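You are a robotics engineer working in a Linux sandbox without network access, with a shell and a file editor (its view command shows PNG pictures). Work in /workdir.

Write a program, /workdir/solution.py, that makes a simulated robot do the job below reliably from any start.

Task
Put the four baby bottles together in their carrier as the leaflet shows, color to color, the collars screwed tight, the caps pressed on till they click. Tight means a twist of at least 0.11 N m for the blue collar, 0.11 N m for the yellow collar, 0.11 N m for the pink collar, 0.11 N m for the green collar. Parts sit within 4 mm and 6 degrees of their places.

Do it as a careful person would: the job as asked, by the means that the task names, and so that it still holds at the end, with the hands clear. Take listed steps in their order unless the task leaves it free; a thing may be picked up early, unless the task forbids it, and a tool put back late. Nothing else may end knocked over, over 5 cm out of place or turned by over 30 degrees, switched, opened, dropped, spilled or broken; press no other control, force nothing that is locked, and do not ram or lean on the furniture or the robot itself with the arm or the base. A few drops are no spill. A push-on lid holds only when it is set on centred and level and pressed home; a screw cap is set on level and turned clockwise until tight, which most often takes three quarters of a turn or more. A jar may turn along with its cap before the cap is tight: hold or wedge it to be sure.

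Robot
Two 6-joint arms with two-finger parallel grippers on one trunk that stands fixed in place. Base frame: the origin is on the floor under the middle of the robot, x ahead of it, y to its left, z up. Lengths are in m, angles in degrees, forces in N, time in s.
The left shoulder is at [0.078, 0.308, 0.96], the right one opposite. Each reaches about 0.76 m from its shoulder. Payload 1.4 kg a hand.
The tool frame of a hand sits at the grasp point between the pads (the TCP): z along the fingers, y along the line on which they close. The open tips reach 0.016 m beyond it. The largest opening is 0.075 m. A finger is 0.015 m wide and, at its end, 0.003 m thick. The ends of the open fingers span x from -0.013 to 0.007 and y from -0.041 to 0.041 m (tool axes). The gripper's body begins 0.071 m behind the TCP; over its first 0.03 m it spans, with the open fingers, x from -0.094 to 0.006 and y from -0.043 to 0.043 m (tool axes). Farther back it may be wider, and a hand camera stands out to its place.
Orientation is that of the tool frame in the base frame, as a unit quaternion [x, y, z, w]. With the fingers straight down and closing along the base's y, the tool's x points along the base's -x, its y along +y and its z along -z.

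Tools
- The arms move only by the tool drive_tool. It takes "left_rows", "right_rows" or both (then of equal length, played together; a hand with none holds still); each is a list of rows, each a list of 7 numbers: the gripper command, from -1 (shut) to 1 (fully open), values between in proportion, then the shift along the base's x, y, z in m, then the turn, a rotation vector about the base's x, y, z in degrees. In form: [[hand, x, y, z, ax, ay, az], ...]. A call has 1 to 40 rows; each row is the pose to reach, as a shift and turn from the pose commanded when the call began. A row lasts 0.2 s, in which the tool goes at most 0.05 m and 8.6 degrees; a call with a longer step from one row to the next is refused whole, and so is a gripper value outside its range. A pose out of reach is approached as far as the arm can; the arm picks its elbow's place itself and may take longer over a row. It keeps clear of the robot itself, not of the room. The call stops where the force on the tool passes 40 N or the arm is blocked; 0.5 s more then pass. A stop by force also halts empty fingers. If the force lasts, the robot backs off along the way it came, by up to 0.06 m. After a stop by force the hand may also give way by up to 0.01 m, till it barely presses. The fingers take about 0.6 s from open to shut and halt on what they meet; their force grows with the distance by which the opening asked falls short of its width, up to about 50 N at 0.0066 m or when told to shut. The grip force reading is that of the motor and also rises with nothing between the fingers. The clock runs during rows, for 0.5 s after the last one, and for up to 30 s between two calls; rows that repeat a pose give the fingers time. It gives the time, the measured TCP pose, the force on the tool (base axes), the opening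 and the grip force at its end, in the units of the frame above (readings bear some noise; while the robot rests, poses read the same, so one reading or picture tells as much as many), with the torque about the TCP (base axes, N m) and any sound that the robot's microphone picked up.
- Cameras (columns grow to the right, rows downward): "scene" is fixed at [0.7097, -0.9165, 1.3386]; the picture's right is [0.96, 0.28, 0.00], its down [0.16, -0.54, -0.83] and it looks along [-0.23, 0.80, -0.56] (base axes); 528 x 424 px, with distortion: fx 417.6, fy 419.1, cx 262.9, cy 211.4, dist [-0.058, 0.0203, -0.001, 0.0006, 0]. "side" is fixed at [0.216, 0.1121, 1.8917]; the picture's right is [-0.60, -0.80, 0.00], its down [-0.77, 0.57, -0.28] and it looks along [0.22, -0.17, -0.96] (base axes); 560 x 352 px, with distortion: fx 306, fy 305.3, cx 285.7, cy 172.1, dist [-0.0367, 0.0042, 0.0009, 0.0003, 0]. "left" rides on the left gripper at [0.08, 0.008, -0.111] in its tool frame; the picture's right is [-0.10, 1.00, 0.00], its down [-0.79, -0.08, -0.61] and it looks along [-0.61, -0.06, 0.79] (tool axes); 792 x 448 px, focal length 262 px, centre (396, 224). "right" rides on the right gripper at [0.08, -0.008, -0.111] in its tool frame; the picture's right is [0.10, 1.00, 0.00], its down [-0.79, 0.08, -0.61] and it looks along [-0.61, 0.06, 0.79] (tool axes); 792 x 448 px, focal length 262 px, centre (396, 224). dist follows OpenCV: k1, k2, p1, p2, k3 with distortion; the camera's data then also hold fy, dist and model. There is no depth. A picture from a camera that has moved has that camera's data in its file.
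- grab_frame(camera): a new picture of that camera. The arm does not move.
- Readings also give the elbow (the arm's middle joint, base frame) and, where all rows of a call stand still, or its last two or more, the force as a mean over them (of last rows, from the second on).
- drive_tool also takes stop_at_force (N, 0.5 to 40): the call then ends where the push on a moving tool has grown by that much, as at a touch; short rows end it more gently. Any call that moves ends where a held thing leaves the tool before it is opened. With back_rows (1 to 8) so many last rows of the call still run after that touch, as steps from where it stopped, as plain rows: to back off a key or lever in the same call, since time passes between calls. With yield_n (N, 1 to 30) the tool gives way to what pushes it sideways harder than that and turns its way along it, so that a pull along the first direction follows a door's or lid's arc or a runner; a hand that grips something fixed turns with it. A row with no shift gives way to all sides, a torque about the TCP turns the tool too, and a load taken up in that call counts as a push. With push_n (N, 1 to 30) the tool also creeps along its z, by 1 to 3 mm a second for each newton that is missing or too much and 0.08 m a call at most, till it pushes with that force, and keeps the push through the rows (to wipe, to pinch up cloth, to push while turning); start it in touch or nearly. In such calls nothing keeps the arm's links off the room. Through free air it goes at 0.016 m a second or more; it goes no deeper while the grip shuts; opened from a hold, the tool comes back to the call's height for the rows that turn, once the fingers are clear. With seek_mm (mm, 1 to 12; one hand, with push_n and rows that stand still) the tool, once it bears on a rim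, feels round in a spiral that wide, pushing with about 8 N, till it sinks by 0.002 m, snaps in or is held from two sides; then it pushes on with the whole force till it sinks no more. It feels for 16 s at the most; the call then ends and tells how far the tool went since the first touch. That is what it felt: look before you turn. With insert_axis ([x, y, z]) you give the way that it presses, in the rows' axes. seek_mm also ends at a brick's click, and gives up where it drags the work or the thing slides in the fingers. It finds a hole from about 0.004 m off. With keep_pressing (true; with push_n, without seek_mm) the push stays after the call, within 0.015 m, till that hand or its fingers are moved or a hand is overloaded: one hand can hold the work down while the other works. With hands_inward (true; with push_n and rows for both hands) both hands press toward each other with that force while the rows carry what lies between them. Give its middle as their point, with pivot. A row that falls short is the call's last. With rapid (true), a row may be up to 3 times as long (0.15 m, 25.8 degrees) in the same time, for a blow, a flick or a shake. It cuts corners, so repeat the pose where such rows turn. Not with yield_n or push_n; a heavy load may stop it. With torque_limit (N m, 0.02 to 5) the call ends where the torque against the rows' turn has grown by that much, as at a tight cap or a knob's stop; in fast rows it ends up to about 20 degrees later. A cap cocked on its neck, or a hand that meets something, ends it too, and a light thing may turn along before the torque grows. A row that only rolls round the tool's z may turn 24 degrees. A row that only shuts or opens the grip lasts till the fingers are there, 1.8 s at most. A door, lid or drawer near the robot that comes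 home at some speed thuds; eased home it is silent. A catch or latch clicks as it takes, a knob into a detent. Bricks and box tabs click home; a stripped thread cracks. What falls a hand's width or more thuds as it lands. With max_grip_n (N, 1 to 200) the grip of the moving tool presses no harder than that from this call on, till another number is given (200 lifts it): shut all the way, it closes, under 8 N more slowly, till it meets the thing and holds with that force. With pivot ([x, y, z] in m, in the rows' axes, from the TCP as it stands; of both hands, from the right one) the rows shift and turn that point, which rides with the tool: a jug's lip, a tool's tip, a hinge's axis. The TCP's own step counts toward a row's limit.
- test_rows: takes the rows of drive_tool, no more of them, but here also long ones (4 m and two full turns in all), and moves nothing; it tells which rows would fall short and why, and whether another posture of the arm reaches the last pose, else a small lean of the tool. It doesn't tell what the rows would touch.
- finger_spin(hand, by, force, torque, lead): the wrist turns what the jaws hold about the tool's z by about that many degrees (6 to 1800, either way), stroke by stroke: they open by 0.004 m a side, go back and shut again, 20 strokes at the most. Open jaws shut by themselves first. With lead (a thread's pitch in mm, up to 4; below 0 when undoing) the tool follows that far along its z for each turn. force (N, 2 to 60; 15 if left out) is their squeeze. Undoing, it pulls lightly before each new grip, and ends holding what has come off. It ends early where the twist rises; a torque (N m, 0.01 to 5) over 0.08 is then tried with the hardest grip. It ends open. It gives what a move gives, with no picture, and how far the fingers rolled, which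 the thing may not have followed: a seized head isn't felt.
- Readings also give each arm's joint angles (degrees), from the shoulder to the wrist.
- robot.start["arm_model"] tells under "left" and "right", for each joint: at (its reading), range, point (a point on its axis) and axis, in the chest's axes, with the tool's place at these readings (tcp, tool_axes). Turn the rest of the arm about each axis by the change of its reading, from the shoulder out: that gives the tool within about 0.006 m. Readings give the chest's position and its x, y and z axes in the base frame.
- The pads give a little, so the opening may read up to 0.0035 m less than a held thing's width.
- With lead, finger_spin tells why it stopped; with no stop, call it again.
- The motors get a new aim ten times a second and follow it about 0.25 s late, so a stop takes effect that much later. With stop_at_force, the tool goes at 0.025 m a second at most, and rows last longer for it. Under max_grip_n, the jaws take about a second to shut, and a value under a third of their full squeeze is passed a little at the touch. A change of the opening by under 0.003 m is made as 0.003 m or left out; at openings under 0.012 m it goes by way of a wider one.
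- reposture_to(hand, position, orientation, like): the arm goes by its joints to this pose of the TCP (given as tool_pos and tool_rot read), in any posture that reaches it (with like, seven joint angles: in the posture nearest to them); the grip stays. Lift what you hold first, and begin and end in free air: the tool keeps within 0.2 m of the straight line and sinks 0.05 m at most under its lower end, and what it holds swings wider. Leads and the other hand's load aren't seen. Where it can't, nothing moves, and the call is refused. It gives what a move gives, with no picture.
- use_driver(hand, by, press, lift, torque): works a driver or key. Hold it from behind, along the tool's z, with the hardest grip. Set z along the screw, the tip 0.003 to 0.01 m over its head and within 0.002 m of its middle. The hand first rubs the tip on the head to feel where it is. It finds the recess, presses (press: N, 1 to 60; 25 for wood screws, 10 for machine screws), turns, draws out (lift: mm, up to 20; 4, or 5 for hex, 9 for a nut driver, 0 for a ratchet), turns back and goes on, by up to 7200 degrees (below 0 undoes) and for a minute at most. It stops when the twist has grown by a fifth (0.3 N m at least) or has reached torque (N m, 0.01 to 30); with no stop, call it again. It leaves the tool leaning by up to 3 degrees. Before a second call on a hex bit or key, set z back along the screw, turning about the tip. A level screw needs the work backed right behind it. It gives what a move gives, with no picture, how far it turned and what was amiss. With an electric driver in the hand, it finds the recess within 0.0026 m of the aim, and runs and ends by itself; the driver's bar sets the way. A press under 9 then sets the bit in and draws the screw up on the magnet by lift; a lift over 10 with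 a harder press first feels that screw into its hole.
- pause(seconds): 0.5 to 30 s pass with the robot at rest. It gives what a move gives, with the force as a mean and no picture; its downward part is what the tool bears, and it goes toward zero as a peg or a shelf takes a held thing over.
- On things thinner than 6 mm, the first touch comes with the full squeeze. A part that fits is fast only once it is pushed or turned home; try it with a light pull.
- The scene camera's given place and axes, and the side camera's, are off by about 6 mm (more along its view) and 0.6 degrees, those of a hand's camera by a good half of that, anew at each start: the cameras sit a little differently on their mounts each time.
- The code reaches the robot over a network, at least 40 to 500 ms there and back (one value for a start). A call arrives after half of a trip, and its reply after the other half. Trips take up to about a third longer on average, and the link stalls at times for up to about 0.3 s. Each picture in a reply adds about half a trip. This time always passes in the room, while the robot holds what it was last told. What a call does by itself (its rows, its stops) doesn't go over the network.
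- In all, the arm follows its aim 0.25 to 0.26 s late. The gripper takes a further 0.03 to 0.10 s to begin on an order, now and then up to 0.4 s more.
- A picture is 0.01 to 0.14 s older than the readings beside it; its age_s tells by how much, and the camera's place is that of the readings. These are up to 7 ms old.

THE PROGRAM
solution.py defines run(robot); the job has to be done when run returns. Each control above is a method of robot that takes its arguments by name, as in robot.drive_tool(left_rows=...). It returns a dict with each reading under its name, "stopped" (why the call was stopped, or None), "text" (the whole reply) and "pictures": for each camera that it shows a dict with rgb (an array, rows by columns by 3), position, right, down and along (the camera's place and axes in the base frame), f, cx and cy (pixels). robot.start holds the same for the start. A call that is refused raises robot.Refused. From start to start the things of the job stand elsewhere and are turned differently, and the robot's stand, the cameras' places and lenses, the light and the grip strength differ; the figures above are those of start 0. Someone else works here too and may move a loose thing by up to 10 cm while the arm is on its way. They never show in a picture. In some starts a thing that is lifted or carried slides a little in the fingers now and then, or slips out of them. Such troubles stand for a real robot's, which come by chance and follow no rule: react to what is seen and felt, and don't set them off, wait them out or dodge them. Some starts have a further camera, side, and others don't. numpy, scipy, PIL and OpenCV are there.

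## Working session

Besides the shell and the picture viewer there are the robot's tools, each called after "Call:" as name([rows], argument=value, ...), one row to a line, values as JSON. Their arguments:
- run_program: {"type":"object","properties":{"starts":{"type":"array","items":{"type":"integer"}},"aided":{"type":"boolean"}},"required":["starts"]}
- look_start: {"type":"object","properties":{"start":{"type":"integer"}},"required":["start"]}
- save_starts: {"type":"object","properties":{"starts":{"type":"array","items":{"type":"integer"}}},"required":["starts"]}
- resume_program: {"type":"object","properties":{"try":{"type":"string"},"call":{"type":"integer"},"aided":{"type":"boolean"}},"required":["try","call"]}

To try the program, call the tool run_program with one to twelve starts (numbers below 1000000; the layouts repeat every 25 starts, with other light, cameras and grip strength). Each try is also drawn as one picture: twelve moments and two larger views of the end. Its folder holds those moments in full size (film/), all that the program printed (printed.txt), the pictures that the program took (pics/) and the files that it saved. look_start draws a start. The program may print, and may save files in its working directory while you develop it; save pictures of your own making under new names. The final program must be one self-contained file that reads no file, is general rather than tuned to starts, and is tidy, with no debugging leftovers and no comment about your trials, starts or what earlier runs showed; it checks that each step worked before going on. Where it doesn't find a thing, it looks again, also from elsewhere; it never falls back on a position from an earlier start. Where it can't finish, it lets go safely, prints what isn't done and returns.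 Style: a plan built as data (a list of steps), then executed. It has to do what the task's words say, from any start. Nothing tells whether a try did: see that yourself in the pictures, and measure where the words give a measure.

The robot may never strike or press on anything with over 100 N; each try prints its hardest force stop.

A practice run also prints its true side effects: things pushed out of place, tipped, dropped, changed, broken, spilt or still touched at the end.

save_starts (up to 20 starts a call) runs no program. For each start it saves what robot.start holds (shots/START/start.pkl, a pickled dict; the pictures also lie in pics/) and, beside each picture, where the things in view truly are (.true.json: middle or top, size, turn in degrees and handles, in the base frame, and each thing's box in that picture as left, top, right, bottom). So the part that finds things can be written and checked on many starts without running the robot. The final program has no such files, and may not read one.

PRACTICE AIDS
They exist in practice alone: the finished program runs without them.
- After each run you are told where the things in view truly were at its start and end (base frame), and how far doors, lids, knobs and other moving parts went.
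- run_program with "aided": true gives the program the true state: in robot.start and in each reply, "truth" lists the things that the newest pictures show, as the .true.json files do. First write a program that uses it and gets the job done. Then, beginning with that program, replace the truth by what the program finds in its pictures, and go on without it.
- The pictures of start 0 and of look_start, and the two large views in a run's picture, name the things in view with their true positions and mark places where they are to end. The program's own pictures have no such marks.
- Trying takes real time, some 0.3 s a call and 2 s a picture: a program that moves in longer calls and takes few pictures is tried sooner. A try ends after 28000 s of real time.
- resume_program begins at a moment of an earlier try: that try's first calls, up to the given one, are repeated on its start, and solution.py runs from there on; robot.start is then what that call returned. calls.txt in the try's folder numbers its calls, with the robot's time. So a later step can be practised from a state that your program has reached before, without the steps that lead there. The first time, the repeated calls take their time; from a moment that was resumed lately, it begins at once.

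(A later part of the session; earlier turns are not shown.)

```bash
cd /workdir; cat src/j_skills.py
```

```text
# ---------------------------------------------------------------- skills

# For the left arm (the right one mirrors them): the tool's position, heading, lean and roll.
SURVEY = (((0.30, 0.47, 0.95), 25, 0, 25), ((0.28, 0.51, 0.96), -25, 0, -35), ((0.42, 0.51, 1.06), 65, 25, 80),
          ((0.24, 0.30, 1.00), -20, 30, 95), ((0.34, 0.08, 0.97), -40, 40, 65), ((0.37, 0.21, 0.97), -100, 45, -30),
          ((0.41, 0.02, 0.96), -90, 20, -10), ((0.49, 0.31, 0.96), -30, 45, -30), ((0.45, 0.02, 1.02), -10, 25, -45),
          ((0.45, 0.05, 0.96), -5, 40, -30), ((0.31, 0.14, 0.98), -15, 45, -85), ((0.44, 0.35, 0.95), 5, 0, -65),
          ((0.40, 0.56, 0.96), 25, 10, -30), ((0.44, 0.58, 0.95), 0, 35, -5))
SQUEEZE = {"carrier": 45, "bottle": 15, "tube": 12, "nipple": 6, "collar": 15, "cap": 12}
# A part that stays so far over its seat (mm) has caught on something.
CAUGHT = {"bottle": 5, "tube": 14, "nipple": 5.5, "collar": 4, "cap": 2.8}
MARGINS = np.array([4, 2, 0.5, -1.5, -3]) * MM
STIR = np.linspace(0, 2 * np.pi, 9)
NOTCH = 6 * DEG
THREAD = 720 * DEG
TIGHT = 0.135
MOST_IDLE = 0.09
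HARDEST = 60
SLIP = 12 * MM
PRESSES = (22, 31)


class Hands:
    """What the arms can do with the things. Only one arm at a time is away from its parking place."""

    def __init__(self, robot):
        self.arms = [Arm(robot, name) for name in ("left", "right")]
        self.world = Workplace(self.arms)
        self.out, self.goal, self.margin, self.surveys = None, None, MARGINS[0], 0
        self.doubts = Counter()

    # ------------------------------------------------------------ getting about and looking

    def park(self):
        if self.out:
            self.out.follow(self.world.route(self.out, self.out.parked, self.out.opening))
            self.out = None

    def travel(self, arm, pose, opening=None):
        if self.out is not arm:
            self.park()
        q, room = arm.solve(pose)
        if room < -1 * DEG:
            raise Hindered(f"a pose is out of the {arm.name} arm's reach")
        self.out, self.goal = arm, pose
        arm.follow(self.world.route(arm, q, max(arm.opening, opening or 0)), opening=opening)

    def survey(self):
        """Pictures of the whole table from both hands, each time from somewhat other places."""
        views, random = [], np.random.default_rng(self.surveys)
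        for arm in sorted(self.arms, key=lambda arm: arm is not self.out):
            for (x, y, z), yaw, pitch, roll in SURVEY:
                pose = tool_pose((x, y * arm.side, z), yaw * arm.side, pitch, roll * arm.side)
                aside = random.uniform([-0.03, -0.04, 0], [0.02, 0.04, 0.02])
                other = nudged(pose, aside, random.normal(0, 8 * DEG) * UP)
                with suppress(Hindered):
                    self.travel(arm, other if self.surveys and arm.solve(other)[1] > 3 * DEG else pose, FULL_OPEN)
                    views.append(arm.look())
        self.park()
        self.surveys += 1
        return views

    def looks(self, thing):
        """Pictures of a thing, each from a new side."""
        for arm in sorted(self.arms, key=lambda arm: arm is not self.out):
            for pose in islice(self.world.viewpoints(arm, thing), 3):
                with suppress(Hindered):
                    self.travel(arm, pose, FULL_OPEN)
                    yield arm.look()

    def look_round(self, thing):
        """Find out from several sides just how a thing lies."""
        if not self.world.refit(thing, list(islice(self.looks(thing), 3))):
            raise Failed(f"the {thing} is not where it was")

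    def check_seat(self, part, colour, views, leniency=1.0):
        """See that a part sits on its seat; while the views leave a doubt, look from other sides."""
        more = islice(self.looks(part), 3)
        while not self.world.sits(part, colour, views, leniency):
            if not (view := next(more, None)):
                raise Failed(f"the {part} does not sit right")
            views = views + [view]

    # ------------------------------------------------------------ mishaps

    def get_clear(self):
        """Draw back from whatever went wrong, and put down what is still held."""
        arm = self.out
        if arm and arm.load:
            arm.shut(SQUEEZE[arm.load.kind])
            if arm.opening < 3 * MM:
                arm.load.pose, arm.load = None, None
        if arm:
            self.back_off(arm)
        if arm and arm.astray:
            arm.resync()
        if arm and arm.load:
            self.set_aside(arm)

    def back_off(self, arm):
        """Raise the hand till it has room; empty fingers open first."""
        if not arm.load and arm.grip == -1:
            arm.open_to(min(arm.opening + 0.012, FULL_OPEN))
        q, room = arm.solve(shift(z=np.arange(0, 0.15, 0.01)) @ arm.pose)
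        reached = np.logical_and.accumulate(np.r_[True, room[1:] > -0.5 * DEG])
        top = np.minimum(self.world.travel_room(arm, q[reached], arm.opening), 0.015).argmax()
        if top:
            arm.follow(q[1:top + 1], 0.4)

    def set_aside(self, arm):
        """Put the load down wherever there is room, even if it cannot be seen well; failing that, straight below."""
        grasp = present_grasp(arm)
        for leaning_too, margin in product((False, True), MARGINS[::2]):
            for _, spot in resting_spots(self.world, arm.load, leaning_too):
                if stop := stop_at(self.world, arm, arm.load, spot, grasp, margin):
                    with suppress(Hindered):
                        self.travel(arm, stop.hover)
                        arm.slide(nudged(stop.pose, 0.01 * unit(stop.lane)), 0.3)
                        arm.slide(stop.pose, 0.12, learn=False)
                        return self.release(arm, stop, stop.pose @ arm.hold)
        q, room = arm.solve(shift(z=-np.arange(0, 0.4, 0.004)) @ arm.pose)
        free = np.logical_and.accumulate((room > 0) & (self.world.travel_room(arm, q, arm.opening) > 0))
        arm.follow(q[:max(free.sum(), 1)], 0.3)
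        self.release(arm, Stop(arm.pose, min(arm.width + 0.016, FULL_OPEN), 0, 0.03 * UP), arm.pose @ arm.hold)

    # ------------------------------------------------------------ picking and placing

    def ends(self, thing, spot):
        return End(self.world, thing, spot, self.margin)

    def take(self, move):
        """Look at a thing from close by, grip it and lift it.

        The more often the near view has been at odds with those from all round, the more it is trusted."""
        arm, thing, stop, world = move.arm, move.thing, move.stop, self.world
        self.travel(arm, stop.hover, stop.opening)
        hold, axis = invert(stop.pose) @ thing.pose, thing.pose[:3, 2].copy()
        clear = world.sight(thing, [arm.look()]) > (0.47 if thing.kind in PARTS else SEEN)
        pose = thing.pose @ invert(hold)
        moved, turned = np.linalg.norm((pose - stop.pose)[:3, 3]), angle_between(thing.pose[:3, 2], axis)
        if max(moved / ((6 if clear else 3.5) * MM), turned / (6 * DEG)) > 1 + 0.5 * self.doubts[thing]:
            self.doubts[thing] += 1
            self.look_round(thing)
            raise Hindered(f"the {thing} lies a little differently")
        hover, near = nudged(pose, stop.lane), nudged(pose, 0.018 * unit(stop.lane))
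        arm.follow(arm.line(hover) + arm.line(near, hover), 0.45)
        arm.settle(near, 1.5 * MM, tries=1, onward=pose)
        arm.slide(pose, 0.15)
        arm.settle(pose, 2.2 * MM, tries=1)
        arm.shut(SQUEEZE[thing.kind])
        least = max(move.grasp.width - 7.5 * MM, 2.5 * MM)
        if not least * (0.5 if thing.kind == "nipple" else 1) < arm.opening < move.grasp.width + 5 * MM:
            arm.open_to(stop.opening)
            arm.slide(hover, 0.4)
            self.look_round(thing)
            raise Hindered(f"the fingers did not get hold of the {thing}")
        arm.load, arm.width = thing, move.grasp.width
        arm.hold = arm.first_hold = shift(*(invert(arm.pose) @ pose)[:3, 3] * [1, 0, 1]) @ hold
        world.fast.discard(thing)
        del self.doubts[thing]
        arm.slide(hover, 0.4)
        if thing.kind == "nipple" and 3 * MM < arm.opening < 0.82 * arm.width:
            raise Failed(f"the {thing} is squashed in the fingers")
        world.sight_load(arm, arm.look())

    def aim(self, arm, spot):
        """Look at the load and at what it goes onto, or at the carrier if that is hidden."""
        view = arm.look()
        self.world.sight_load(arm, view)
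        if spot.base and self.world.sight(spot.base[0], [view], gone=FAINTLY_SEEN) < SEEN:
            self.world.sight(spot.base[-1], [view])

    def line_up(self, arm, spot):
        """Bring the load over a spot; returns the stop there and the load's turn about its axis."""
        for _ in range(3):
            stop = next(filter(None, (stop_at(self.world, arm, arm.load, spot, present_grasp(arm), margin)
                                      for margin in self.margin - np.array([0, 2, 4.5]) * MM)), None)
            if stop is None:
                raise Hindered(f"the {arm.load} cannot be set down as it is held")
            spin = invert(spot.pose) @ stop.pose @ arm.hold
            self.travel(arm, stop.hover)
            self.aim(arm, spot)
            change = invert(stop.pose) @ spot.pose @ spin @ invert(arm.hold)
            if np.linalg.norm(change[:3, 3]) < 5 * MM and np.linalg.norm(rotvec_of(change)) < 4 * DEG:
                break
        return stop, spin

    def lay(self, arm, spot):
        """Set the load down at a spot and let go.

        On a bottle's neck it is aimed a little short, since the tool skids outward where the load catches.
        The camera is least sure of depth, so new tries vary that."""
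        def tool(height):
            return nudged(spot.pose @ spin @ invert(arm.hold), unit(stop.lane) * height + beside)

        short = 2.2 * MM if spot.base and arm.load.kind in ("tube", "nipple", "collar") else 0.0
        for attempt, farther in enumerate(np.array([0, -1.8, 1.8, -3.6]) * MM):
            stop, spin = self.line_up(arm, spot)
            skid, depthwise = arm.skid(stop.pose), unit(np.cross(stop.pose[:3, 1], UP))
            beside = farther * depthwise * np.copysign(1, depthwise @ skid) - short * skid
            top = np.linalg.norm(stop.lane)
            entry = min(top, DEPTHS[arm.load.kind][1] * MM) if spot.base else 0.012
            arm.follow(arm.line(tool(top)) + arm.line(tool(entry), tool(top)), 0.35)
            if not spot.base:
                arm.settle(tool(entry), 1.5 * MM, tries=1, onward=tool(0))
                arm.slide(tool(-2 * MM), 0.12, learn=False)
            if not spot.base or self.insert(arm, spot, tool, entry, attempt):
                return self.release(arm, stop, spot.pose @ spin)
            arm.slide(nudged(arm.pose, stop.lane), 0.3, learn=False)
            self.aim(arm, spot)
        raise Failed(f"the {arm.load} does not go onto its seat")

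    def insert(self, arm, spot, tool, entry, attempt):
        """Lower the load onto its seat, stirring it a little where it catches; returns whether it got there."""
        def miss():
            pose = invert(spot.pose) @ arm.pose @ arm.hold
            return pose[2, 3] / MM, np.hypot(*pose[:2, 3]) / MM, angle_between(pose[:3, 2], UP) / DEG

        kind = arm.load.kind
        self.aim(arm, spot)
        arm.settle(tool(entry), tries=2, onward=tool(0))
        arm.slide(tool(-4 * MM), 0.12, learn=False)
        for radius in (1.5 * MM, 3 * MM):
            rise, aside, _ = miss()
            if rise > 2.2 and aside < 10:
                circle = shift(*radius * np.array([np.cos(STIR), np.sin(STIR)])) @ tool(-5 * MM)
                arm.follow(arm.solve(np.r_[circle, [tool(-5 * MM)]])[0], 0.04, learn=False)
        if miss()[0] > CAUGHT[kind]:
            return False
        if kind == "tube":
            return True
        with suppress(Failed):
            self.aim(arm, spot)
        rise, aside, tilt = miss()
        return rise < CAUGHT[kind] + 3 and aside < 5 and tilt < (4 if kind == "cap" else 8) + attempt

    def release(self, arm, stop, pose):
        """Leave the load at a pose and draw back along the lane."""
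        hover = nudged(arm.pose, stop.lane)
        arm.open_to(stop.opening)
        self.world.move(arm.load, pose)
        arm.load = None
        arm.slide(hover, 0.4)

    def shunt(self, move, spot):
        """Put a thing down somewhere else, and see how it came to rest."""
        self.take(move)
        self.lay(move.arm, spot)
        self.world.sight(move.thing, [move.arm.look()])
        self.world.set_down(move.thing)

    # ------------------------------------------------------------ working on a bottle

    def hover_over(self, arm, bottle, pose, opening):
        """Come to hover over a pose (the bottle's axes) and look at the bottle; returns the lane."""
        heights = np.arange(0.03, 0.075, 0.01)
        rooms = arm.solve(bottle.pose @ shift(z=heights) @ pose)[1]
        lane = heights[np.argmax(np.minimum(rooms, 3 * DEG) + 0.01 * heights)] * UP
        self.travel(arm, nudged(bottle.pose @ pose, lane), opening)
        self.world.sight(bottle, [arm.look()])
        return lane

    def stroke(self, stack, pushes):
        """The arm, and the tool's poses on the bottle a notch apart, for the longest clockwise turn of a collar."""
        options, count = [], round(2 * np.pi / NOTCH)
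        for arm, lean in product(self.arms, (0, 7.5, 15, 22.5)):
            grip = leaning(lean, (SEATS["collar"][1] + 3.5 + 3 * np.sin(lean * DEG)) * MM)
            poses = turn(2, -np.arange(count) * NOTCH) @ grip
            (q, room), (_, above), (sunk, _) = (arm.solve(stack[0].pose @ shift(z=z) @ poses) for z in (0, 0.03, -SLIP))
            clear = np.min(self.world.clearance(arm, q, 0.06, stack[-1], stack)
                           + self.world.clearance(arm, sunk, 0.05, stack[-1], stack)[:1], 0)
            good = (room > 3 * DEG) & (above > 0) & (clear > self.margin - 3 * MM)
            for push in pushes:
                good &= self.world.can_push(arm, stack[0].pose @ poses, 0.05, push)
            runs = [np.logical_and.accumulate(np.roll(good, -first)).sum() for first in range(count)]
            options.append((max(runs) - lean / 2, arm, np.roll(poses, -np.argmax(runs), 0)[:max(runs)]))
        _, arm, poses = max(options, key=itemgetter(0))
        if len(poses) < 7:
            raise Cramped(f"no hand has room to turn the {stack[-1]}")
        return arm, poses

    def tighten(self, arm, poses, pushes):
        """Turn a collar stroke by stroke till its twist rises; returns that twist and the notch at which it ended.

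        The first push keeps the bottle from turning along on the way, the second once the thread is used up."""
        turned, idle, twists = 0.0, [], []
        while True:
            arm.shut(HARDEST)
            if abs(arm.opening - 2 * SHAPES["collar"].radius) > 5 * MM:
                raise Failed("the fingers did not get hold of the collar")
            push, notch, twist, slipped = pushes[0], 0, 0.0, False
            arm.bear(poses[[0] * 4], np.outer([0.35, 0.7, 1, 1], push))
            while notch < len(poses) - 1 and twist < TIGHT and not slipped:
                late = turned > THREAD
                push, part = pushes[int(late)], poses[notch:notch + (7 if late or turned < THREAD / 3 else 12)]
                arm.bear(np.r_[part, part[-1:]], push)
                miss = (arm.pose - part[-1])[:3, 3]
                if np.hypot(*miss[:2]) > (15 if late else 10) * MM or abs(arm.moment[2]) > 0.5:
                    raise Failed("the hand met something as it turned")
                slipped = -miss[2] > (SLIP if late else 0.75 * SLIP)
                notch, turned = notch + len(part) - 1, turned + (len(part) - 1) * NOTCH
                (twists if late else idle).append(arm.moment[2])
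                twist = np.mean(twists[-3:]) - min(np.median(idle[:8]), MOST_IDLE) if len(twists) >= 3 else 0.0
            arm.bear(poses[[notch] * 4], np.outer([0.65, 0.3, 0, 0], push))
            arm.open_to(0.06)
            if twist >= TIGHT or turned > 2 * THREAD:
                return twist, notch
            arm.follow(arm.solve(poses[notch::-1])[0])

    # ------------------------------------------------------------ the steps of the plan

    def explore(self):
        """Calibrate the arms and find the things."""
        for arm in self.arms:
            arm.follow([arm.parked])
        views = self.survey()
        self.world.learn_room(views, calibrate(self.arms, views))

    def fetch(self):
        """Stand the carrier where both arms work on it well."""
        world = self.world
        if world.carrier.pose is None:
            raise Failed("the carrier is not to be seen")
        present = carrier_costs(world, world.carrier, world.carrier.pose[None])[0]
        start = self.ends(world.carrier, Spot(world.carrier.pose))
        for cost, spot in carrier_spots(world, world.carrier):
            if cost < present - 1.5 and (move := cheapest_move(start, self.ends(world.carrier, spot))):
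                return self.shunt(move, spot)
        if present > 8:
            raise Cramped("the carrier cannot be brought within reach")

    def put(self, kind, colour):
        """Put a part on its seat, if need be after laying it down in a handier way."""
        world, seat = self.world, self.world.seat(kind, colour)
        parts = [part for part in world.loose(kind, colour) if part.pose is not None]
        if not parts or world.carrier.pose is None:
            raise Failed(f"the {kind} or the carrier is not to be seen")
        pairs = [(self.ends(part, world.spot_of(part)), self.ends(part, seat)) for part in parts]
        move = None
        for pair in sorted(pairs, key=lambda pair: least_costs(*pair).min()):
            move = cheapest_move(*pair, move.cost if move else np.inf) or move
        if move is None or move.cost > 7:
            options = (option for pair in pairs for option in islice(shunts(world, *pair, self.margin), 8))
            first, spot, onward = min(options, key=lambda option: option[0].cost + min(option[2], 20),
                                      default=(None, None, None))
            if first and (move is None or max(first.cost, onward) < move.cost - 1.5):
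                self.shunt(first, spot)
                move = cheapest_move(self.ends(first.thing, world.spot_of(first.thing)), self.ends(first.thing, seat))
        if move is None:
            raise Cramped(f"no grasp brings the {kind} to its seat")
        self.take(move)
        move.arm.heard = ""
        self.lay(move.arm, seat)
        move.thing.clicked = move.arm.clicked
        self.check_seat(move.thing, colour, [move.arm.look()])
        world.stacks[colour].append(move.thing)

    def screw(self, kind, colour):
        """Screw a collar tight."""
        world, stack = self.world, self.world.stacks[colour]
        bottle, collar = stack[0], stack[-1]
        along = world.carrier.pose[:3, 0]
        pushes = (-20 * UP, -28 * UP + 6 * along * np.sign((world.carrier.middle - bottle.middle) @ along))
        arm, poses = self.stroke(stack, pushes)
        middle = len(poses) // 2
        lane = self.hover_over(arm, bottle, poses[middle], 0.06)
        poses = bottle.pose @ poses
        arm.slide(poses[middle], 0.3)
        arm.follow(arm.solve(poses[middle::-1])[0])
        twist, notch = self.tighten(arm, poses, pushes)
        arm.follow(arm.solve(poses[np.linspace(notch, middle, abs(notch - middle) + 1).astype(int)])[0])
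        arm.slide(nudged(poses[middle], lane), 0.4)
        if twist >= TIGHT:
            world.fast.add(collar)
        self.check_seat(collar, colour, [arm.look()])
        if twist < TIGHT:
            raise Hindered(f"the {kind} took a twist of only {twist:.2f} N m")

    def press(self, kind, colour):
        """Press on the middle of a cap with the fingertips till it clicks."""
        world, stack, options = self.world, self.world.stacks[colour], []
        bottle, cap = stack[0], stack[-1]
        for arm, lean in product(self.arms, np.arange(0, 38, 7.5)):
            poses = (shift(z=SEATS[kind][0] * MM + cap.shape.height) @ SPINS @ turn(1, np.pi - lean * DEG)
                     @ shift(-6 * MM * (lean > 0), 0, -16.5 * MM))
            costs = np.max([reach_costs(world, arm, bottle.pose @ shift(z=z) @ poses, self.margin)[1]
                            for z in (0, 0.03)], 0)
            clear = world.clearance(arm, arm.solve(bottle.pose @ poses)[0], 0.01, cap, stack)[0]
            costs += (lean / 30) ** 2 + np.where(clear > self.margin, 0, np.inf)
            costs[~world.can_push(arm, bottle.pose @ poses, 0.01, -PRESSES[-1] * UP)] = np.inf
            options.append((costs.min(), arm, poses[costs.argmin()]))
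        cost, arm, pose = min(options, key=itemgetter(0))
        if np.isinf(cost):
            raise Cramped(f"no hand has room to press the {cap}")
        lane = self.hover_over(arm, bottle, pose, 0.03)
        pose = bottle.pose @ pose
        arm.slide(nudged(pose, 8 * MM * UP), 0.35, opening=0.01)
        arm.settle(nudged(pose, 8 * MM * UP), 1.5 * MM, tries=1, onward=pose)
        arm.heard = ""
        arm.slide(pose, 0.1, learn=False)
        for force in PRESSES:
            arm.bear(np.array([pose] * 8), np.outer(np.minimum(np.linspace(0.3, 1.3, 8), 1), -force * UP))
            if arm.clicked or cap.clicked:
                world.fast.add(cap)
                break
        arm.bear(np.array([pose] * 4), np.outer([14, 7, 0, 0], -UP))
        arm.slide(nudged(pose, lane), 0.35, opening=0.06)
        if cap not in world.fast:
            self.look_round(stack.pop())
            raise Hindered(f"the {cap} did not click and has to be set on anew")
        self.check_seat(cap, colour, [arm.look()])

    def inspect(self):
        """See that the finished bottles stand in the carrier as they should."""
        views = list(islice(self.looks(self.world.carrier), 3))
        for colour, stack in self.world.stacks.items():
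            for part in stack[:1] + stack[-1:]:
                self.check_seat(part, colour, views, 1.3)
```

```bash
cd /workdir; cat src/k_run.py src/g_plan.py; cat ck.py
```

```text
# ---------------------------------------------------------------- the plan

@dataclass(frozen=True)
class Step:
    """A skill of Hands and what it is used on."""
    action: str
    kind: str
    colour: str = ""

    def take(self, hands):
        getattr(hands, self.action)(*(self.kind, self.colour) if self.colour else ())

    def __str__(self):
        return " ".join(filter(None, (self.action, "the", self.colour, self.kind)))


# The leaflet's order. Within one kind of part the colours may come in any order.
PLAN = [
    Step("explore", "workplace"),
    Step("fetch", "carrier"),
    *(Step("put", kind, colour) for kind in ("bottle", "tube", "nipple") for colour in COLOURS),
    *(Step(action, "collar", colour) for colour in COLOURS for action in ("put", "screw")),
    *(Step(action, "cap", colour) for colour in COLOURS for action in ("put", "press")),
    Step("inspect", "bottles"),
]
TRIES = 9
MISHAPS = 40


class Job:
    """Takes the steps in their order; one that fails is tried again after the others of its kind."""

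    def __init__(self, robot):
        self.hands = Hands(robot)
        self.taken, self.failures, self.cramped = set(), Counter(), Counter()

    def is_done(self, step):
        """Steps on a bottle count as done only as long as their part is known to be in place."""
        if not step.colour:
            return step in self.taken
        part = self.hands.world.stacks[step.colour][PARTS.index(step.kind):][:1]
        return bool(part) and (step.action == "put" or part[0] in self.hands.world.fast)

    def next_step(self):
        due, colours = [], set()
        for step in PLAN:
            if not self.is_done(step) and step.colour not in colours:
                colours |= {step.colour} - {""}
                if self.failures[step] < TRIES:
                    due.append(step)
                elif step.action == "explore":
                    return None
        return min((step for step in due if step.kind == due[0].kind), key=self.failures.__getitem__, default=None)

    def work(self):
        hands, tangled, unsure = self.hands, False, False
        while self.failures.total() < MISHAPS:
            step = None
            try:
                if tangled:
                    hands.get_clear()
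                if unsure and PLAN[0] in self.taken:
                    hands.world.review(hands.survey())
                tangled = unsure = False
                if not (step := self.next_step()):
                    return
                hands.margin = MARGINS[min(self.cramped[step], len(MARGINS) - 1)]
                step.take(hands)
                self.taken.add(step)
            except Failed as trouble:
                print(f"Could not {step or 'recover'}: {trouble}.")
                self.failures[step] += 1
                self.cramped[step] += isinstance(trouble, Cramped)
                if hands.out and not isinstance(trouble, Cramped):
                    hands.out.shunned.append(hands.goal)
                tangled = True
                unsure |= not isinstance(trouble, Hindered) or any(arm.load for arm in hands.arms)

    def finish(self):
        """Let go, take the hands out of the way and tell what is not done."""
        for action in (self.hands.get_clear, self.hands.park):
            with suppress(Failed):
                action()
        undone = [str(step) for step in PLAN if not self.is_done(step)]
        print("Not done: " + "; ".join(undone) + "." if undone else "All four bottles are put together.")


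def run(robot):
    job = Job(robot)
    job.work()
    job.finish()


# ---------------------------------------------------------------- room to move

def finger_points():
    levels = np.array([16.5, 11, 5, -1, -7, -13, -21, -29, -38, -45, -52, -61])
    backs = np.interp(levels, (-52, -38, -12, 16.5), (-88, -54, -30, -5.5))
    thick = np.interp(levels, (-52, -38, -12, 16.5), (24, 19, 8, 2.5))
    return MM * np.array([(x, y, z) for z, back, t in zip(levels, backs, thick) for y in (0, t)
                          for x in np.linspace(back, 6.3, int((6.3 - back) / (9 if z > -15 else 16)) + 2)])


FINGER_POINTS = finger_points()
FINGER_EDGES = MM * np.r_[np.linspace((-5.5, 2.5, 16.5), (-88, 24, -52), 6),
                          np.linspace((6.3, 2.5, 16.5), (6.3, 24, -52), 3)]
# Balls that cover the arm, as x, y, z and radius (mm) in the frames of chain().
BALLS = {
    6: [(x, y, -75, 15) for x in (-81, -62, -44, -25, -7) for y in (-31, -10, 10, 31)]
    + [(-44, 0, z, 32) for z in range(-105, -190, -20)] + [(-75, 0, -102, 26), (86, 0, -121, 22)]
    + [(x, 0, -123, 12) for x in range(-5, 70, 16)],
    4: [(-45, 0, 0, 36), (-72, 0, 0, 36)],
    3: [(0, 0, 0, 42), (-50, 0, 20, 32)],
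    2: [(-60, 0, z, 36) for z in range(50, 230, 35)] + [(0, 0, 0, 48)],
    1: [(0, 0, z, 42) for z in range(80, 240, 40)],
}
PLATFORM = np.array([0.155, 0.45, 0.865])
AMPLE = 0.03


def arm_balls(root, q, opening, finger=FINGER_POINTS):
    """Centres and radii of balls that cover an arm; the fingers' points come first."""
    frames = chain(root, q)
    finger = finger + [0, opening / 2, 0]
    groups = [(6, np.c_[np.r_[finger, finger * [1, -1, 1]], np.zeros(2 * len(finger))])]
    groups += [(link, np.array(balls) * MM) for link, balls in BALLS.items()]
    return (np.concatenate([apply(frames[..., link, :, :], balls[:, :3]) for link, balls in groups], -2),
            np.concatenate([balls[:, 3] for _, balls in groups]))


def body_room(arm, other, q, opening):
    """How far an arm keeps from where it would halt short of the platform, itself or the parked other arm."""
    points, radii = arm_balls(arm.nominal_root, q - arm.offset, opening, FINGER_EDGES)
    hand, upper_arm = np.s_[:-len(BALLS[2] + BALLS[1])], np.s_[:-len(BALLS[1])]
    gaps = np.linalg.norm(np.maximum(np.abs(points) - PLATFORM, 0), axis=2) - radii
    room = gaps[:, upper_arm].min(1) - 0.018
    frames = chain(arm.nominal_root, q - arm.offset)
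    for link, low, high, reserve in ((0, -0.1, -0.02, 0.062), (1, 0, LINKS[1, 2], 0.045)):
        local = apply(invert(frames[:, link]), points[:, hand])
        local[..., 2] -= local[..., 2].clip(low, high)
        room = np.minimum(room, (np.linalg.norm(local, axis=2) - radii[hand]).min(1) - reserve)
    centres, sizes = arm_balls(other.nominal_root, other.parked - other.offset, FULL_OPEN, FINGER_EDGES)
    close = np.linalg.norm(frames[:, 6, None, :3, 3] - centres, axis=2).min(1) < 0.3
    gaps = np.linalg.norm(points[close, :, None] - centres, axis=3) - radii[:, None] - sizes
    room[close] = np.minimum(room[close], gaps.min((1, 2), initial=1) - 0.038)
    return room


class Scene:
    """What stands in the workplace, and how much room it leaves."""

    def __init__(self, arms, table):
        self.arms, self.table, self.things = arms, table, []
        self.clutter = KDTree(np.zeros((1, 3)))

    def other(self, arm):
        return self.arms[arm is self.arms[0]]

    def standing(self, *besides):
        """The things whose places are known and that no hand holds."""
        besides += tuple(arm.load for arm in self.arms)
        return [thing for thing in self.things if thing.pose is not None and thing not in besides]

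    def distances(self, points, things, base=()):
        """From points to the nearest of the things, and to the ground: table, boards and the things of base."""
        flat = points.reshape(-1, 3)
        apart, ground = np.full(len(flat), 1.0), flat[:, 2] - self.table
        low, high = flat.min(0), flat.max(0)
        for thing in things:
            extent = apply(thing.pose, thing.shape.surface(thing.shape.reach / 2)[0])
            first, last = extent.min(0) - 0.07, extent.max(0) + 0.07
            if (first < high).all() and (last > low).all():
                near = np.flatnonzero((flat[:, 0] > first[0]) & (flat[:, 0] < last[0]) & (flat[:, 1] > first[1])
                                      & (flat[:, 1] < last[1]) & (flat[:, 2] < last[2]))
                out = ground if thing.kind == "board" or thing in base else apart
                out[near] = np.minimum(out[near], thing.shape.distance(apply(invert(thing.pose), flat[near])))
        return apart.reshape(points.shape[:-1]), ground.reshape(points.shape[:-1])

    def clearance(self, arm, q, opening, part=None, base=()):
        """How near an arm comes to anything but its part, and how near its fingers come to the ground."""
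        points, radii = arm_balls(arm.root, q, opening)
        apart, ground = self.distances(points, self.standing(part), base)
        fingers = 2 * len(FINGER_POINTS)
        apart[:, fingers:] = np.minimum(apart[:, fingers:], ground[:, fingers:])
        coarse = np.r_[0:fingers:9, fingers:len(radii)]
        clutter = self.clutter.query(points[:, coarse], distance_upper_bound=0.1)[0] - radii[coarse] - 0.02
        body = body_room(arm, self.other(arm), q, opening)
        return np.min([(apart - radii).min(1), clutter.min(1), body], 0).clip(max=AMPLE), ground[:, :fingers].min(1)

    def can_push(self, arm, poses, opening, force):
        """Whether the commands for a push at poses stay within reach and off the robot's body."""
        q = arm.solve(poses)[0]
        q = q + arm.give(q, force)
        return (arm.solve(forward(arm.root, q))[1] > 0) & (body_room(arm, self.other(arm), q, opening) > 4 * MM)

    def load_clearance(self, thing, poses, base=()):
        """How near a carried thing comes to other things, and to the ground."""
        points = apply(poses, thing.shape.surface(min(thing.shape.reach / 4, 0.016))[0])
        apart, ground = self.distances(points, self.standing(thing), base)
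        return apart.min(1), ground.min(1)

    def travel_room(self, arm, q, opening):
        """The room that an arm and its load have on the way."""
        room = np.minimum(*self.clearance(arm, q, opening))
        if arm.load:
            room = np.minimum(room, np.minimum(*self.load_clearance(arm.load, forward(arm.root, q) @ arm.hold)))
        return room

    def passable(self, arm, opening, start, end, margin, ends):
        """Whether the straight way through the joints keeps a margin, which narrows to the room at its two ends."""
        tips = forward(arm.root, np.array([start, end]))[:, :3, 3]
        length = np.linalg.norm(tips[1] - tips[0]) + 0.15 * np.abs(end - start).max()
        share = np.linspace(0, 1, int(length / 0.012) + 3)
        needed = np.minimum(margin, np.minimum(ends[0] + 0.1 * length * share, ends[1] + 0.1 * length * (1 - share)))
        q = start + share[:, None] * (end - start)
        return all((self.travel_room(arm, q[part], opening) >= needed[part]).all() for part in (np.s_[1::4], np.s_[:]))

    def waypoints(self, arm, start, goal, count):
        """Random joint angles between and around two sets: higher, to the side, and leaning outward."""
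        random = np.random.default_rng(count)
        q = start + random.choice([0, 0, 0.2, 0.5, 0.8, 1, 1], (count, 1)) * (goal - start)
        q[:, 4:] *= random.choice([1, 1, 0.5, 0], (count, 2))
        poses, size = forward(arm.root, q), random.uniform(0.15, 1, (count, 1))
        across = unit(np.cross(poses[:, :3, 3] - arm.root[:3, 3], UP))
        poses[:, :3, :3] = (Rotation.from_rotvec(across * size * random.uniform(-0.3, 0.9, (count, 1))).as_matrix()
                            @ poses[:, :3, :3])
        poses[:, :3, 3] += size * random.uniform([-0.13, -0.13, -0.02], [0.13, 0.13, 0.2], (count, 3))
        q, room = arm.solve(poses)
        return q[room > 0]

    def route(self, arm, goal, opening):
        """Joint angles by way of which an arm gets to the goal's: two trees grow till they share a waypoint."""
        def length(a, b):
            return np.linalg.norm((a - b) * [1, 1.3, 1, 0.6, 0.5, 0.3], axis=-1)

        for margin, count in ((0.018, 200), (0.014, 600), (0.007, 900)):
            nodes = np.array([arm.q, goal])
            rooms = self.travel_room(arm, nodes, opening) - 3 * MM
            passable = cache(lambda i, j: self.passable(arm, opening, nodes[i], nodes[j], margin, rooms[[i, j]]))
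            if passable(0, 1):
                return [goal]
            more = self.waypoints(arm, *nodes, count)
            more = more[self.travel_room(arm, more, opening) > margin + 2 * MM]
            nodes = np.r_[nodes, more[np.argsort(length(more, nodes[0]) + length(more, goal))]]
            rooms, trees = np.r_[rooms, np.ones(len(more))], [{0: [0]}, {1: [1]}]
            for new in range(2, len(nodes)):
                for root, tree in enumerate(trees):
                    near = [root] + sorted(tree, key=lambda old: length(nodes[old], nodes[new]))[:2]
                    for old in islice((old for old in near if passable(old, new)), 1):
                        tree[new] = tree[old] + [new]
                if all(new in tree for tree in trees):
                    rest, path = trees[0][new][1:-1] + trees[1][new][::-1], [0]
                    while rest:
                        far = max(k for k in range(len(rest)) if k == 0 or passable(path[-1], rest[k]))
                        path, rest = path + [rest[far]], rest[far + 1:]
                    return list(nodes[path[1:]])
        raise Hindered(f"the {arm.name} arm finds no clear way")
"""load checkpoints offline: L,H=load('026_start102',604)"""
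import pickle,io,zlib,types,sys,os
import numpy as np
np.set_printoptions(precision=1,suppress=True,linewidth=190)
def lib():
    m=types.ModuleType('lib'); sys.modules['lib']=m
    for f in sorted(os.listdir('/workdir/src')):
        if f[1]=='_' and f.endswith('.py'): exec(compile(open('/workdir/src/'+f).read(),'/workdir/src/'+f,'exec'),m.__dict__)
    return m
L=lib()
def load(run,n,robot=None):
    C=pickle.load(open(f'/workdir/runs/{run}/ckpt.pkl','rb'))
    class U(pickle.Unpickler):
        def persistent_load(s,k): return robot if k=='ROBOT' else getattr(L,k)
    return U(io.BytesIO(zlib.decompress(C[n]))).load()
def log(run): return pickle.load(open(f'/workdir/runs/{run}/log.pkl','rb'))
def views(run,H,idx):
    import glob,cv2
    P,R=log(run); arms={a.name:a for a in H.arms}
    F=sorted((f for f in glob.glob(f'/workdir/runs/{run}/pics/*.png') if not f.split('/')[-1].startswith('000_')),key=lambda f:int(f.split('/')[-1].split('_')[0]))[-len(P):]
    return [L.View(arms[P[i]['hand']],cv2.imread(F[i])[...,::-1].copy(),P[i]['focal'],np.array([395.5,223.5]),P[i]['angles'],P[i]['opening'],P[i]['pose']) for i in idx]
def overlay(V,things,centre,out,half=60,size=380,cols=4):
    import cv2
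    from montage import montage
    ims=[]
    for v in V:
        c=v.project(centre[None])[0]; k=size/(2*half)
        im=cv2.warpAffine(v.rgb[...,::-1],np.array([[k,0,size/2-k*c[0]],[0,k,size/2-k*c[1]]]),(size,size),flags=cv2.INTER_CUBIC)
        im=cv2.convertScaleAbs(im,alpha=1.5)
        for t in things:
            for a,b in (v.project(L.apply(t.pose,L.visible_contour(v,t,things)[0]))-c)*k+size/2:
                if abs(a)<9999 and abs(b)<9999: cv2.circle(im,(int(a),int(b)),1,(0,0,255),-1)
        ims.append(im)
    cv2.imwrite(out,montage(ims,cols))
```

```bash
cd /workdir; cat src/h_moves.py
```

```text
# ---------------------------------------------------------------- grasps

# Where the fingers take each kind: its width there, the lowest and the highest reach of the tips, how far they
# pass its axis when they come from the side (mm), and a cost.
ZONES = {"bottle": ((52.8, 66, 84, 8, 0), (52.8, 44, 60, 8, 0.1), (52.8, 12, 30, 8, 1.5), (37, 105, 117, 8, 0.6)),
         "tube": ((19.6, 104.3, 113, 8, 0), (36.2, 94, 106, 8, 0.8),
                  (7.6, 45, 62, 8, 2.5), (7.6, 47, 64, 4, 3.2), (7.6, 20, 36, 3, 5)),
         "nipple": ((27.8, 6.5, 17, 8, 0), (10.8, 30, 41, 8, 1.5), (10.8, 30, 41, 4, 2.2)),
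         "collar": ((48.5, 2.5, 16, 8, 0),),
         "cap": ((45.5, 16, 40, 8, 0),),
         "well": ((63.4, 5, 26, 8, 0),)}
SPINS = turn(2, np.arange(0, 360, 10) * DEG)
GAPS = (0.008, 0.0045)
STEEPEST = 0.8
HAND_BALLS = np.array(BALLS[6]) * MM


@dataclass
class Grasp:
    """The tool's pose in the axes of the thing that it holds, the thing's width there, and a cost."""
    pose: np.ndarray
    width: float
    cost: float = 0.0


def leaning(lean, height, depth=8 * MM):
    """The tool astride a round thing's axis, leaning from it (degrees), with the tips' middle at a height."""
    tips = shift(depth * np.sin(lean * DEG), 0, height) @ turn(1, np.pi - lean * DEG)
    return tips @ shift(-0.4 * MM, 0, -16.5 * MM)


@cache
def grasps_of(kind):
    """The grasps at which the hand touches a thing with its pads alone."""
    shape, grasps = SHAPES[kind], []
    if kind == "carrier":
        fingers = np.concatenate([(FINGER_POINTS + [0, FULL_OPEN / 2, 0]) * [1, side, 1] for side in (-1, 1)])
        grasps = [Grasp(shift(*place) @ spin @ grasp.pose, grasp.width, grasp.cost + 12 * abs(place[0]))
                  for place, spin, grasp in product(shape.places, SPINS, grasps_of("well")) if grasp.pose[2, 2] < -0.75]
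        return [grasp for grasp in grasps if shape.distance(apply(grasp.pose, fingers)).min() > 3.5 * MM]
    for (width, low, high, depth, cost), lean in product(ZONES[kind], np.r_[-172.5:181:7.5]):
        corner = 5.9 * abs(np.sin(lean * DEG))
        pose = leaning(lean, (low + corner if abs(lean) <= 90 else high - corner) * MM, depth * MM)
        pad = np.stack(np.meshgrid(np.arange(-54, 7, 1.5), width / 2, np.arange(-38, 17, 1.5)), -1).reshape(-1, 3)
        pad = pad[pad[:, 0] > np.interp(pad[:, 2], (-38, -12, 16.5), (-54, -30, -5.5))] * MM
        if (shape.distance(apply(pose, pad)).min() > -0.6 * MM
                and (shape.distance(apply(pose, HAND_BALLS[:, :3])) - HAND_BALLS[:, 3]).min() > 5 * MM):
            hidden = (lean < 0) * (1.0 if kind == "cap" else 0.3)
            grasps.append(Grasp(pose, width * MM, cost + 0.5 * (min(abs(lean), 90) / 45) ** 2 + hidden))
    return grasps


def spun(kind, pose):
    """The poses that are the same to a thing: a round part may be turned about its axis."""
    if kind not in PARTS:
        return pose[None]
    return pose @ turn(2, np.arctan2(-pose[2, 1], -pose[2, 0]) * (abs(pose[2, 2]) < 0.9999)) @ SPINS


def present_grasp(arm):
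    """The grasp with which an arm holds its load, spun like those of grasps_of()."""
    pose = invert(arm.hold)
    return Grasp(turn(2, np.arctan2(pose[0, 1], pose[1, 1]) * (arm.load.kind in PARTS)) @ pose, arm.width)


@dataclass
class Spot:
    """Where a thing lies or is to go: a pose on a base (or in the room), and how deep it sits there."""
    offset: np.ndarray
    base: list = ()
    depth: float = 0.03

    @property
    def pose(self):
        return self.base[0].pose @ self.offset if self.base else self.offset


@dataclass
class Stop:
    """A pose at which the fingers shut or open, and the straight lane between it and free air."""
    pose: np.ndarray
    opening: float
    cost: float
    lane: np.ndarray = None

    @property
    def hover(self):
        return nudged(self.pose, self.lane)


@dataclass
class Move:
    """How an arm takes a thing, and what it costs to bring it to a spot."""
    arm: Arm
    thing: Thing
    grasp: Grasp
    stop: Stop
    cost: float


def joint_spare(margin):
    """The room to ask of the joints where the hand is asked to keep a margin."""
    return max(margin, 0) / MM * 0.8 * DEG


def reach_costs(scene, arm, poses, margin):
    """Joint angles for tool poses and how awkward they are; endless if out of reach or in the table."""
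    q, room = arm.solve(poses)
    lowest = (poses[..., 2, :3] @ HAND_BALLS[:, :3].T - HAND_BALLS[:, 3]).min(-1) + poses[..., 2, 3]
    cost = (2 * (1 - np.minimum(room / (10 * DEG), 1)) ** 2 + 6 * poses[..., 2, 1] ** 2
            + 0.15 * (q[..., 4] ** 2 + 0.4 * q[..., 5] ** 2))
    for hover in arm.shunned:
        cost += 1.5 * ((np.abs(poses - hover)[..., :3, :3].max((-2, -1)) < 0.25)
                       & (np.linalg.norm((poses - hover)[..., :2, 3], axis=-1) < 0.025))
    fit = (room > joint_spare(margin)) & (np.abs(poses[..., 2, 1]) < STEEPEST) & (poses[..., 2, 2] < 0.1)
    return q, np.where(fit & (lowest > scene.table), cost, np.inf)


def holding_costs(scene, arm, spot, poses, margin):
    """Like reach_costs() at a spot; on a base, the arm has to reach the top of the way in as well."""
    q, costs = reach_costs(scene, arm, poses, margin)
    if spot.base:
        room = arm.solve(shift(*spot.pose[:3, 2] * (spot.depth + 7 * MM)) @ poses)[1]
        costs += np.where(room > joint_spare(margin), 1.5 * (1 - np.minimum(room / (7 * DEG), 1)) ** 2, np.inf)
    return q, costs


def stops_at(scene, arm, thing, spot, grasp, margin):
    """The ways to hold a thing at a spot with one grasp, cheapest first; their lanes are not yet tried."""
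    poses = spun(thing.kind, spot.pose) @ grasp.pose
    q, costs = holding_costs(scene, arm, spot, poses, margin)
    fit, stops = np.isfinite(costs), []
    for k, gap in enumerate(GAPS):
        if fit.any():
            opening = min(grasp.width + 2 * gap, FULL_OPEN)
            clear, ground = scene.clearance(arm, q[fit], opening, thing, spot.base)
            cost = costs[fit] + 3 * (1 - np.minimum(clear / 0.014, 1)) ** 2 + 0.6 * k
            good = (clear > margin) & (ground > min(margin, 1.2 * MM) - 2 * MM * (arm.load is thing))
            stops += [Stop(tool, opening, value) for tool, value in zip(poses[fit][good], cost[good])]
            fit[fit] = (clear < 0.011) & (clear > margin - 4 * MM) | (ground < 1.2 * MM) & (ground > -2 * MM)
    return sorted(stops, key=attrgetter("cost"))


def with_lane(scene, arm, thing, spot, stops, margin):
    """The first of the stops with a lane that is clear for the open hand and for the thing, or None."""
    steps, pose = np.arange(0, 0.19, 0.008), spot.pose
    for stop in stops[:6]:
        inward = unit((arm.root[:3, 3] - stop.pose[:3, 3]) * [1, 1, 0])
        for way in [pose[:3, 2]] if spot.base else [UP, unit(UP + 0.35 * inward), unit(UP - stop.pose[:3, 2])]:
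            moves = shift(*np.outer(way, steps))
            q, room = arm.solve(moves @ stop.pose)
            clear, ground = scene.clearance(arm, q, stop.opening, thing, spot.base)
            load, below = scene.load_clearance(thing, moves @ pose, spot.base)
            good = (room > joint_spare(margin)) & (clear > margin)
            good &= load > np.clip(load[0], -3 * MM, 3 * MM) + min(margin, 0) - 1.2 * MM
            points, radii = arm_balls(arm.root, q, stop.opening)
            own = (thing.shape.distance(apply(invert(pose), points)) - radii).min(1)
            free = np.min([clear, ground, load, below, own], 0)
            ends = np.flatnonzero(np.logical_and.accumulate(good) & (steps >= spot.depth) & (free > 0.008))
            if len(ends):
                end = ends[np.argmax(np.minimum(free[ends], 0.02) - 0.1 * steps[ends])]
                return replace(stop, lane=way * steps[end])
    return None


def stop_at(scene, arm, thing, spot, grasp, margin):
    return with_lane(scene, arm, thing, spot, stops_at(scene, arm, thing, spot, grasp, margin), margin)


def squashes(kind, pose, grasp):
    """A nipple gives in a grip on its dome unless it stands flat on its mouth."""
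    return kind == "nipple" and grasp.width > 20 * MM and pose[2, 2] < np.cos(3 * DEG)


class End:
    """The ways to hold a thing at one end of a move, by arm and grasp; each is worked out when it is asked for."""

    def __init__(self, scene, thing, spot, margin):
        self.arms, self.thing, grasps = scene.arms, thing, grasps_of(thing.kind)
        tools = spun(thing.kind, spot.pose) @ np.array([grasp.pose for grasp in grasps])[:, None]
        self.bounds = np.array([holding_costs(scene, arm, spot, tools, margin)[1].min(1) for arm in scene.arms])
        self.fees = [grasp.cost + 4 * squashes(thing.kind, spot.pose, grasp) for grasp in grasps]
        self.stops = cache(lambda a, g: stops_at(scene, scene.arms[a], thing, spot, grasps[g], margin))
        self.stop = cache(lambda a, g: with_lane(scene, scene.arms[a], thing, spot, self.stops(a, g), margin))


def least_costs(start, goal):
    """For each arm and grasp, what a move costs at the least."""
    return start.bounds + goal.bounds + start.fees


def cheapest_move(start, goal, limit=np.inf):
    """The cheapest way to bring a thing from one end to the other with a single grasp, or None."""
    grasps, bounds = grasps_of(start.thing.kind), least_costs(start, goal)
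    best, evaluated = None, 0
    for a, g in zip(*np.unravel_index(np.argsort(bounds, axis=None), bounds.shape)):
        evaluated += best is not None
        if bounds[a, g] >= limit - 0.15 or evaluated > 40:
            break
        picks, room = start.stops(a, g), limit - start.fees[g]
        places = picks and picks[0].cost + goal.bounds[a, g] < room and goal.stops(a, g)
        pick = places and picks[0].cost + places[0].cost < room and start.stop(a, g)
        place = pick and goal.stop(a, g)
        if place and pick.cost + place.cost < room:
            limit = start.fees[g] + pick.cost + place.cost
            best = Move(start.arms[a], start.thing, grasps[g], pick, limit)
    return best


# ---------------------------------------------------------------- places to put things down

LYING = {"bottle": 90, "tube": 81.9, "nipple": 108.6, "collar": 90, "cap": 93.4}


def reaches(scene, points):
    """How far points lie from the nearer and from the farther shoulder, seen from above."""
    return np.sort([np.linalg.norm(points[..., :2] - arm.root[:2, 3], axis=-1) for arm in scene.arms], axis=0)


def resting_spots(scene, thing, leaning_too=False):
    """Spots with room around them at which a part can stand or lie, or else topple, each with a cost."""
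    if thing.kind == "carrier":
        return carrier_spots(scene, thing)
    parts, edges = scene.floor_room(thing)
    near, far = reaches(scene, scene.floor)
    around = np.arange(12) * 30 * DEG
    tilts = [(LYING[thing.kind], around, thing.shape.reach, 0.5)]
    tilts += [(0, [0], thing.shape.radius, 0)] * (thing.kind != "tube")
    tilts += [(tilt, around, thing.shape.reach, cost) for tilt, cost in ((55, 5), (25, 8), (125, 8))] * leaning_too
    spots = []
    for tilt, headings, radius, extra in tilts:
        cost = (extra + 2 * np.maximum(1 - (parts - radius) / 0.05, 0) ** 2 + 20 * (near - 0.37) ** 2
                + 15 * np.maximum(far - 0.48, 0) ** 2 + 0.5 * np.maximum(1 - (edges - radius) / 0.03, 0) ** 2)
        cost[(parts < radius + 0.01) | (edges < radius + 0.004)] = np.inf
        turns = turn(2, headings) @ turn(1, tilt * DEG) @ shift(*-thing.shape.middle)
        for _ in range(10):
            cell = np.unravel_index(cost.argmin(), cost.shape)
            if np.isfinite(cost[cell]):
                poses = shift(*scene.floor[cell]) @ turns
                spots += [(cost[cell], Spot(nudged(pose, -scene.height_of(thing, pose) * UP))) for pose in poses]
                cost[np.linalg.norm(scene.floor - scene.floor[cell], axis=2) < 0.07] = np.inf
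    return sorted(spots, key=itemgetter(0))


def carrier_costs(scene, carrier, poses):
    """How awkward the work is with the carrier at these poses."""
    wells = apply(poses, carrier.shape.places)
    near, far = reaches(scene, wells)
    parts = scene.on_floor(scene.floor_room(carrier)[0], wells)
    return (600 * np.maximum(near - 0.41, 0) ** 2 + 300 * np.maximum(0.28 - near, 0) ** 2
            + 30 * np.maximum(far - 0.48, 0) ** 2 + 1500 * np.maximum(PLATFORM[0] + 0.12 - wells[..., 0], 0) ** 2
            + np.maximum(1 - (parts - 0.045) / 0.06, 0) ** 2).sum(-1)


def carrier_spots(scene, carrier):
    """Free spots on the table for the carrier, each with a cost."""
    x, y, spin = np.meshgrid(np.arange(0.26, 0.6, 0.008), np.arange(-0.25, 0.25, 0.008), np.arange(-120, 121, 6) * DEG)
    poses = (shift(x, y, scene.table) @ turn(2, spin + np.arctan2(*carrier.pose[1::-1, 0]))).reshape(-1, 4, 4)
    costs = 0.2 * np.abs(spin).ravel() + np.linalg.norm(poses[:, :2, 3] - carrier.pose[:2, 3], axis=1)
    room = np.minimum(*scene.floor_room(carrier, boards=True))
    for point in np.r_[carrier.shape.places, carrier.shape.rim[::3]]:
        free = scene.on_floor(room, apply(poses, point[None])[:, 0]) > 0.011
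        poses, costs = poses[free], costs[free]
    costs += carrier_costs(scene, carrier, poses)
    spots = []
    while len(spots) < 16 and np.isfinite(costs).any():
        best = costs.argmin()
        spots.append((costs[best], Spot(poses[best])))
        costs[np.linalg.norm(poses[:, :2, 3] - poses[best, :2, 3], axis=1)
              + 0.12 * np.linalg.norm(poses[:, :2, 0] - poses[best, :2, 0], axis=1) < 0.035] = np.inf
    return spots


def shunts(scene, start, goal, margin):
    """Moves of a part to resting spots, with what it will then cost to reach the goal; likeliest first."""
    options = []
    for cost, spot in resting_spots(scene, start.thing):
        between = End(scene, start.thing, spot, margin)
        cost += least_costs(start, between).min() + min(least_costs(between, goal).min(), 20)
        options.append((cost, spot, between))
    for cost, spot, between in sorted(options, key=itemgetter(0))[:40]:
        if np.isfinite(cost) and (move := cheapest_move(start, between)):
            onward = cheapest_move(between, goal)
            yield move, spot, onward.cost if onward else np.inf
```

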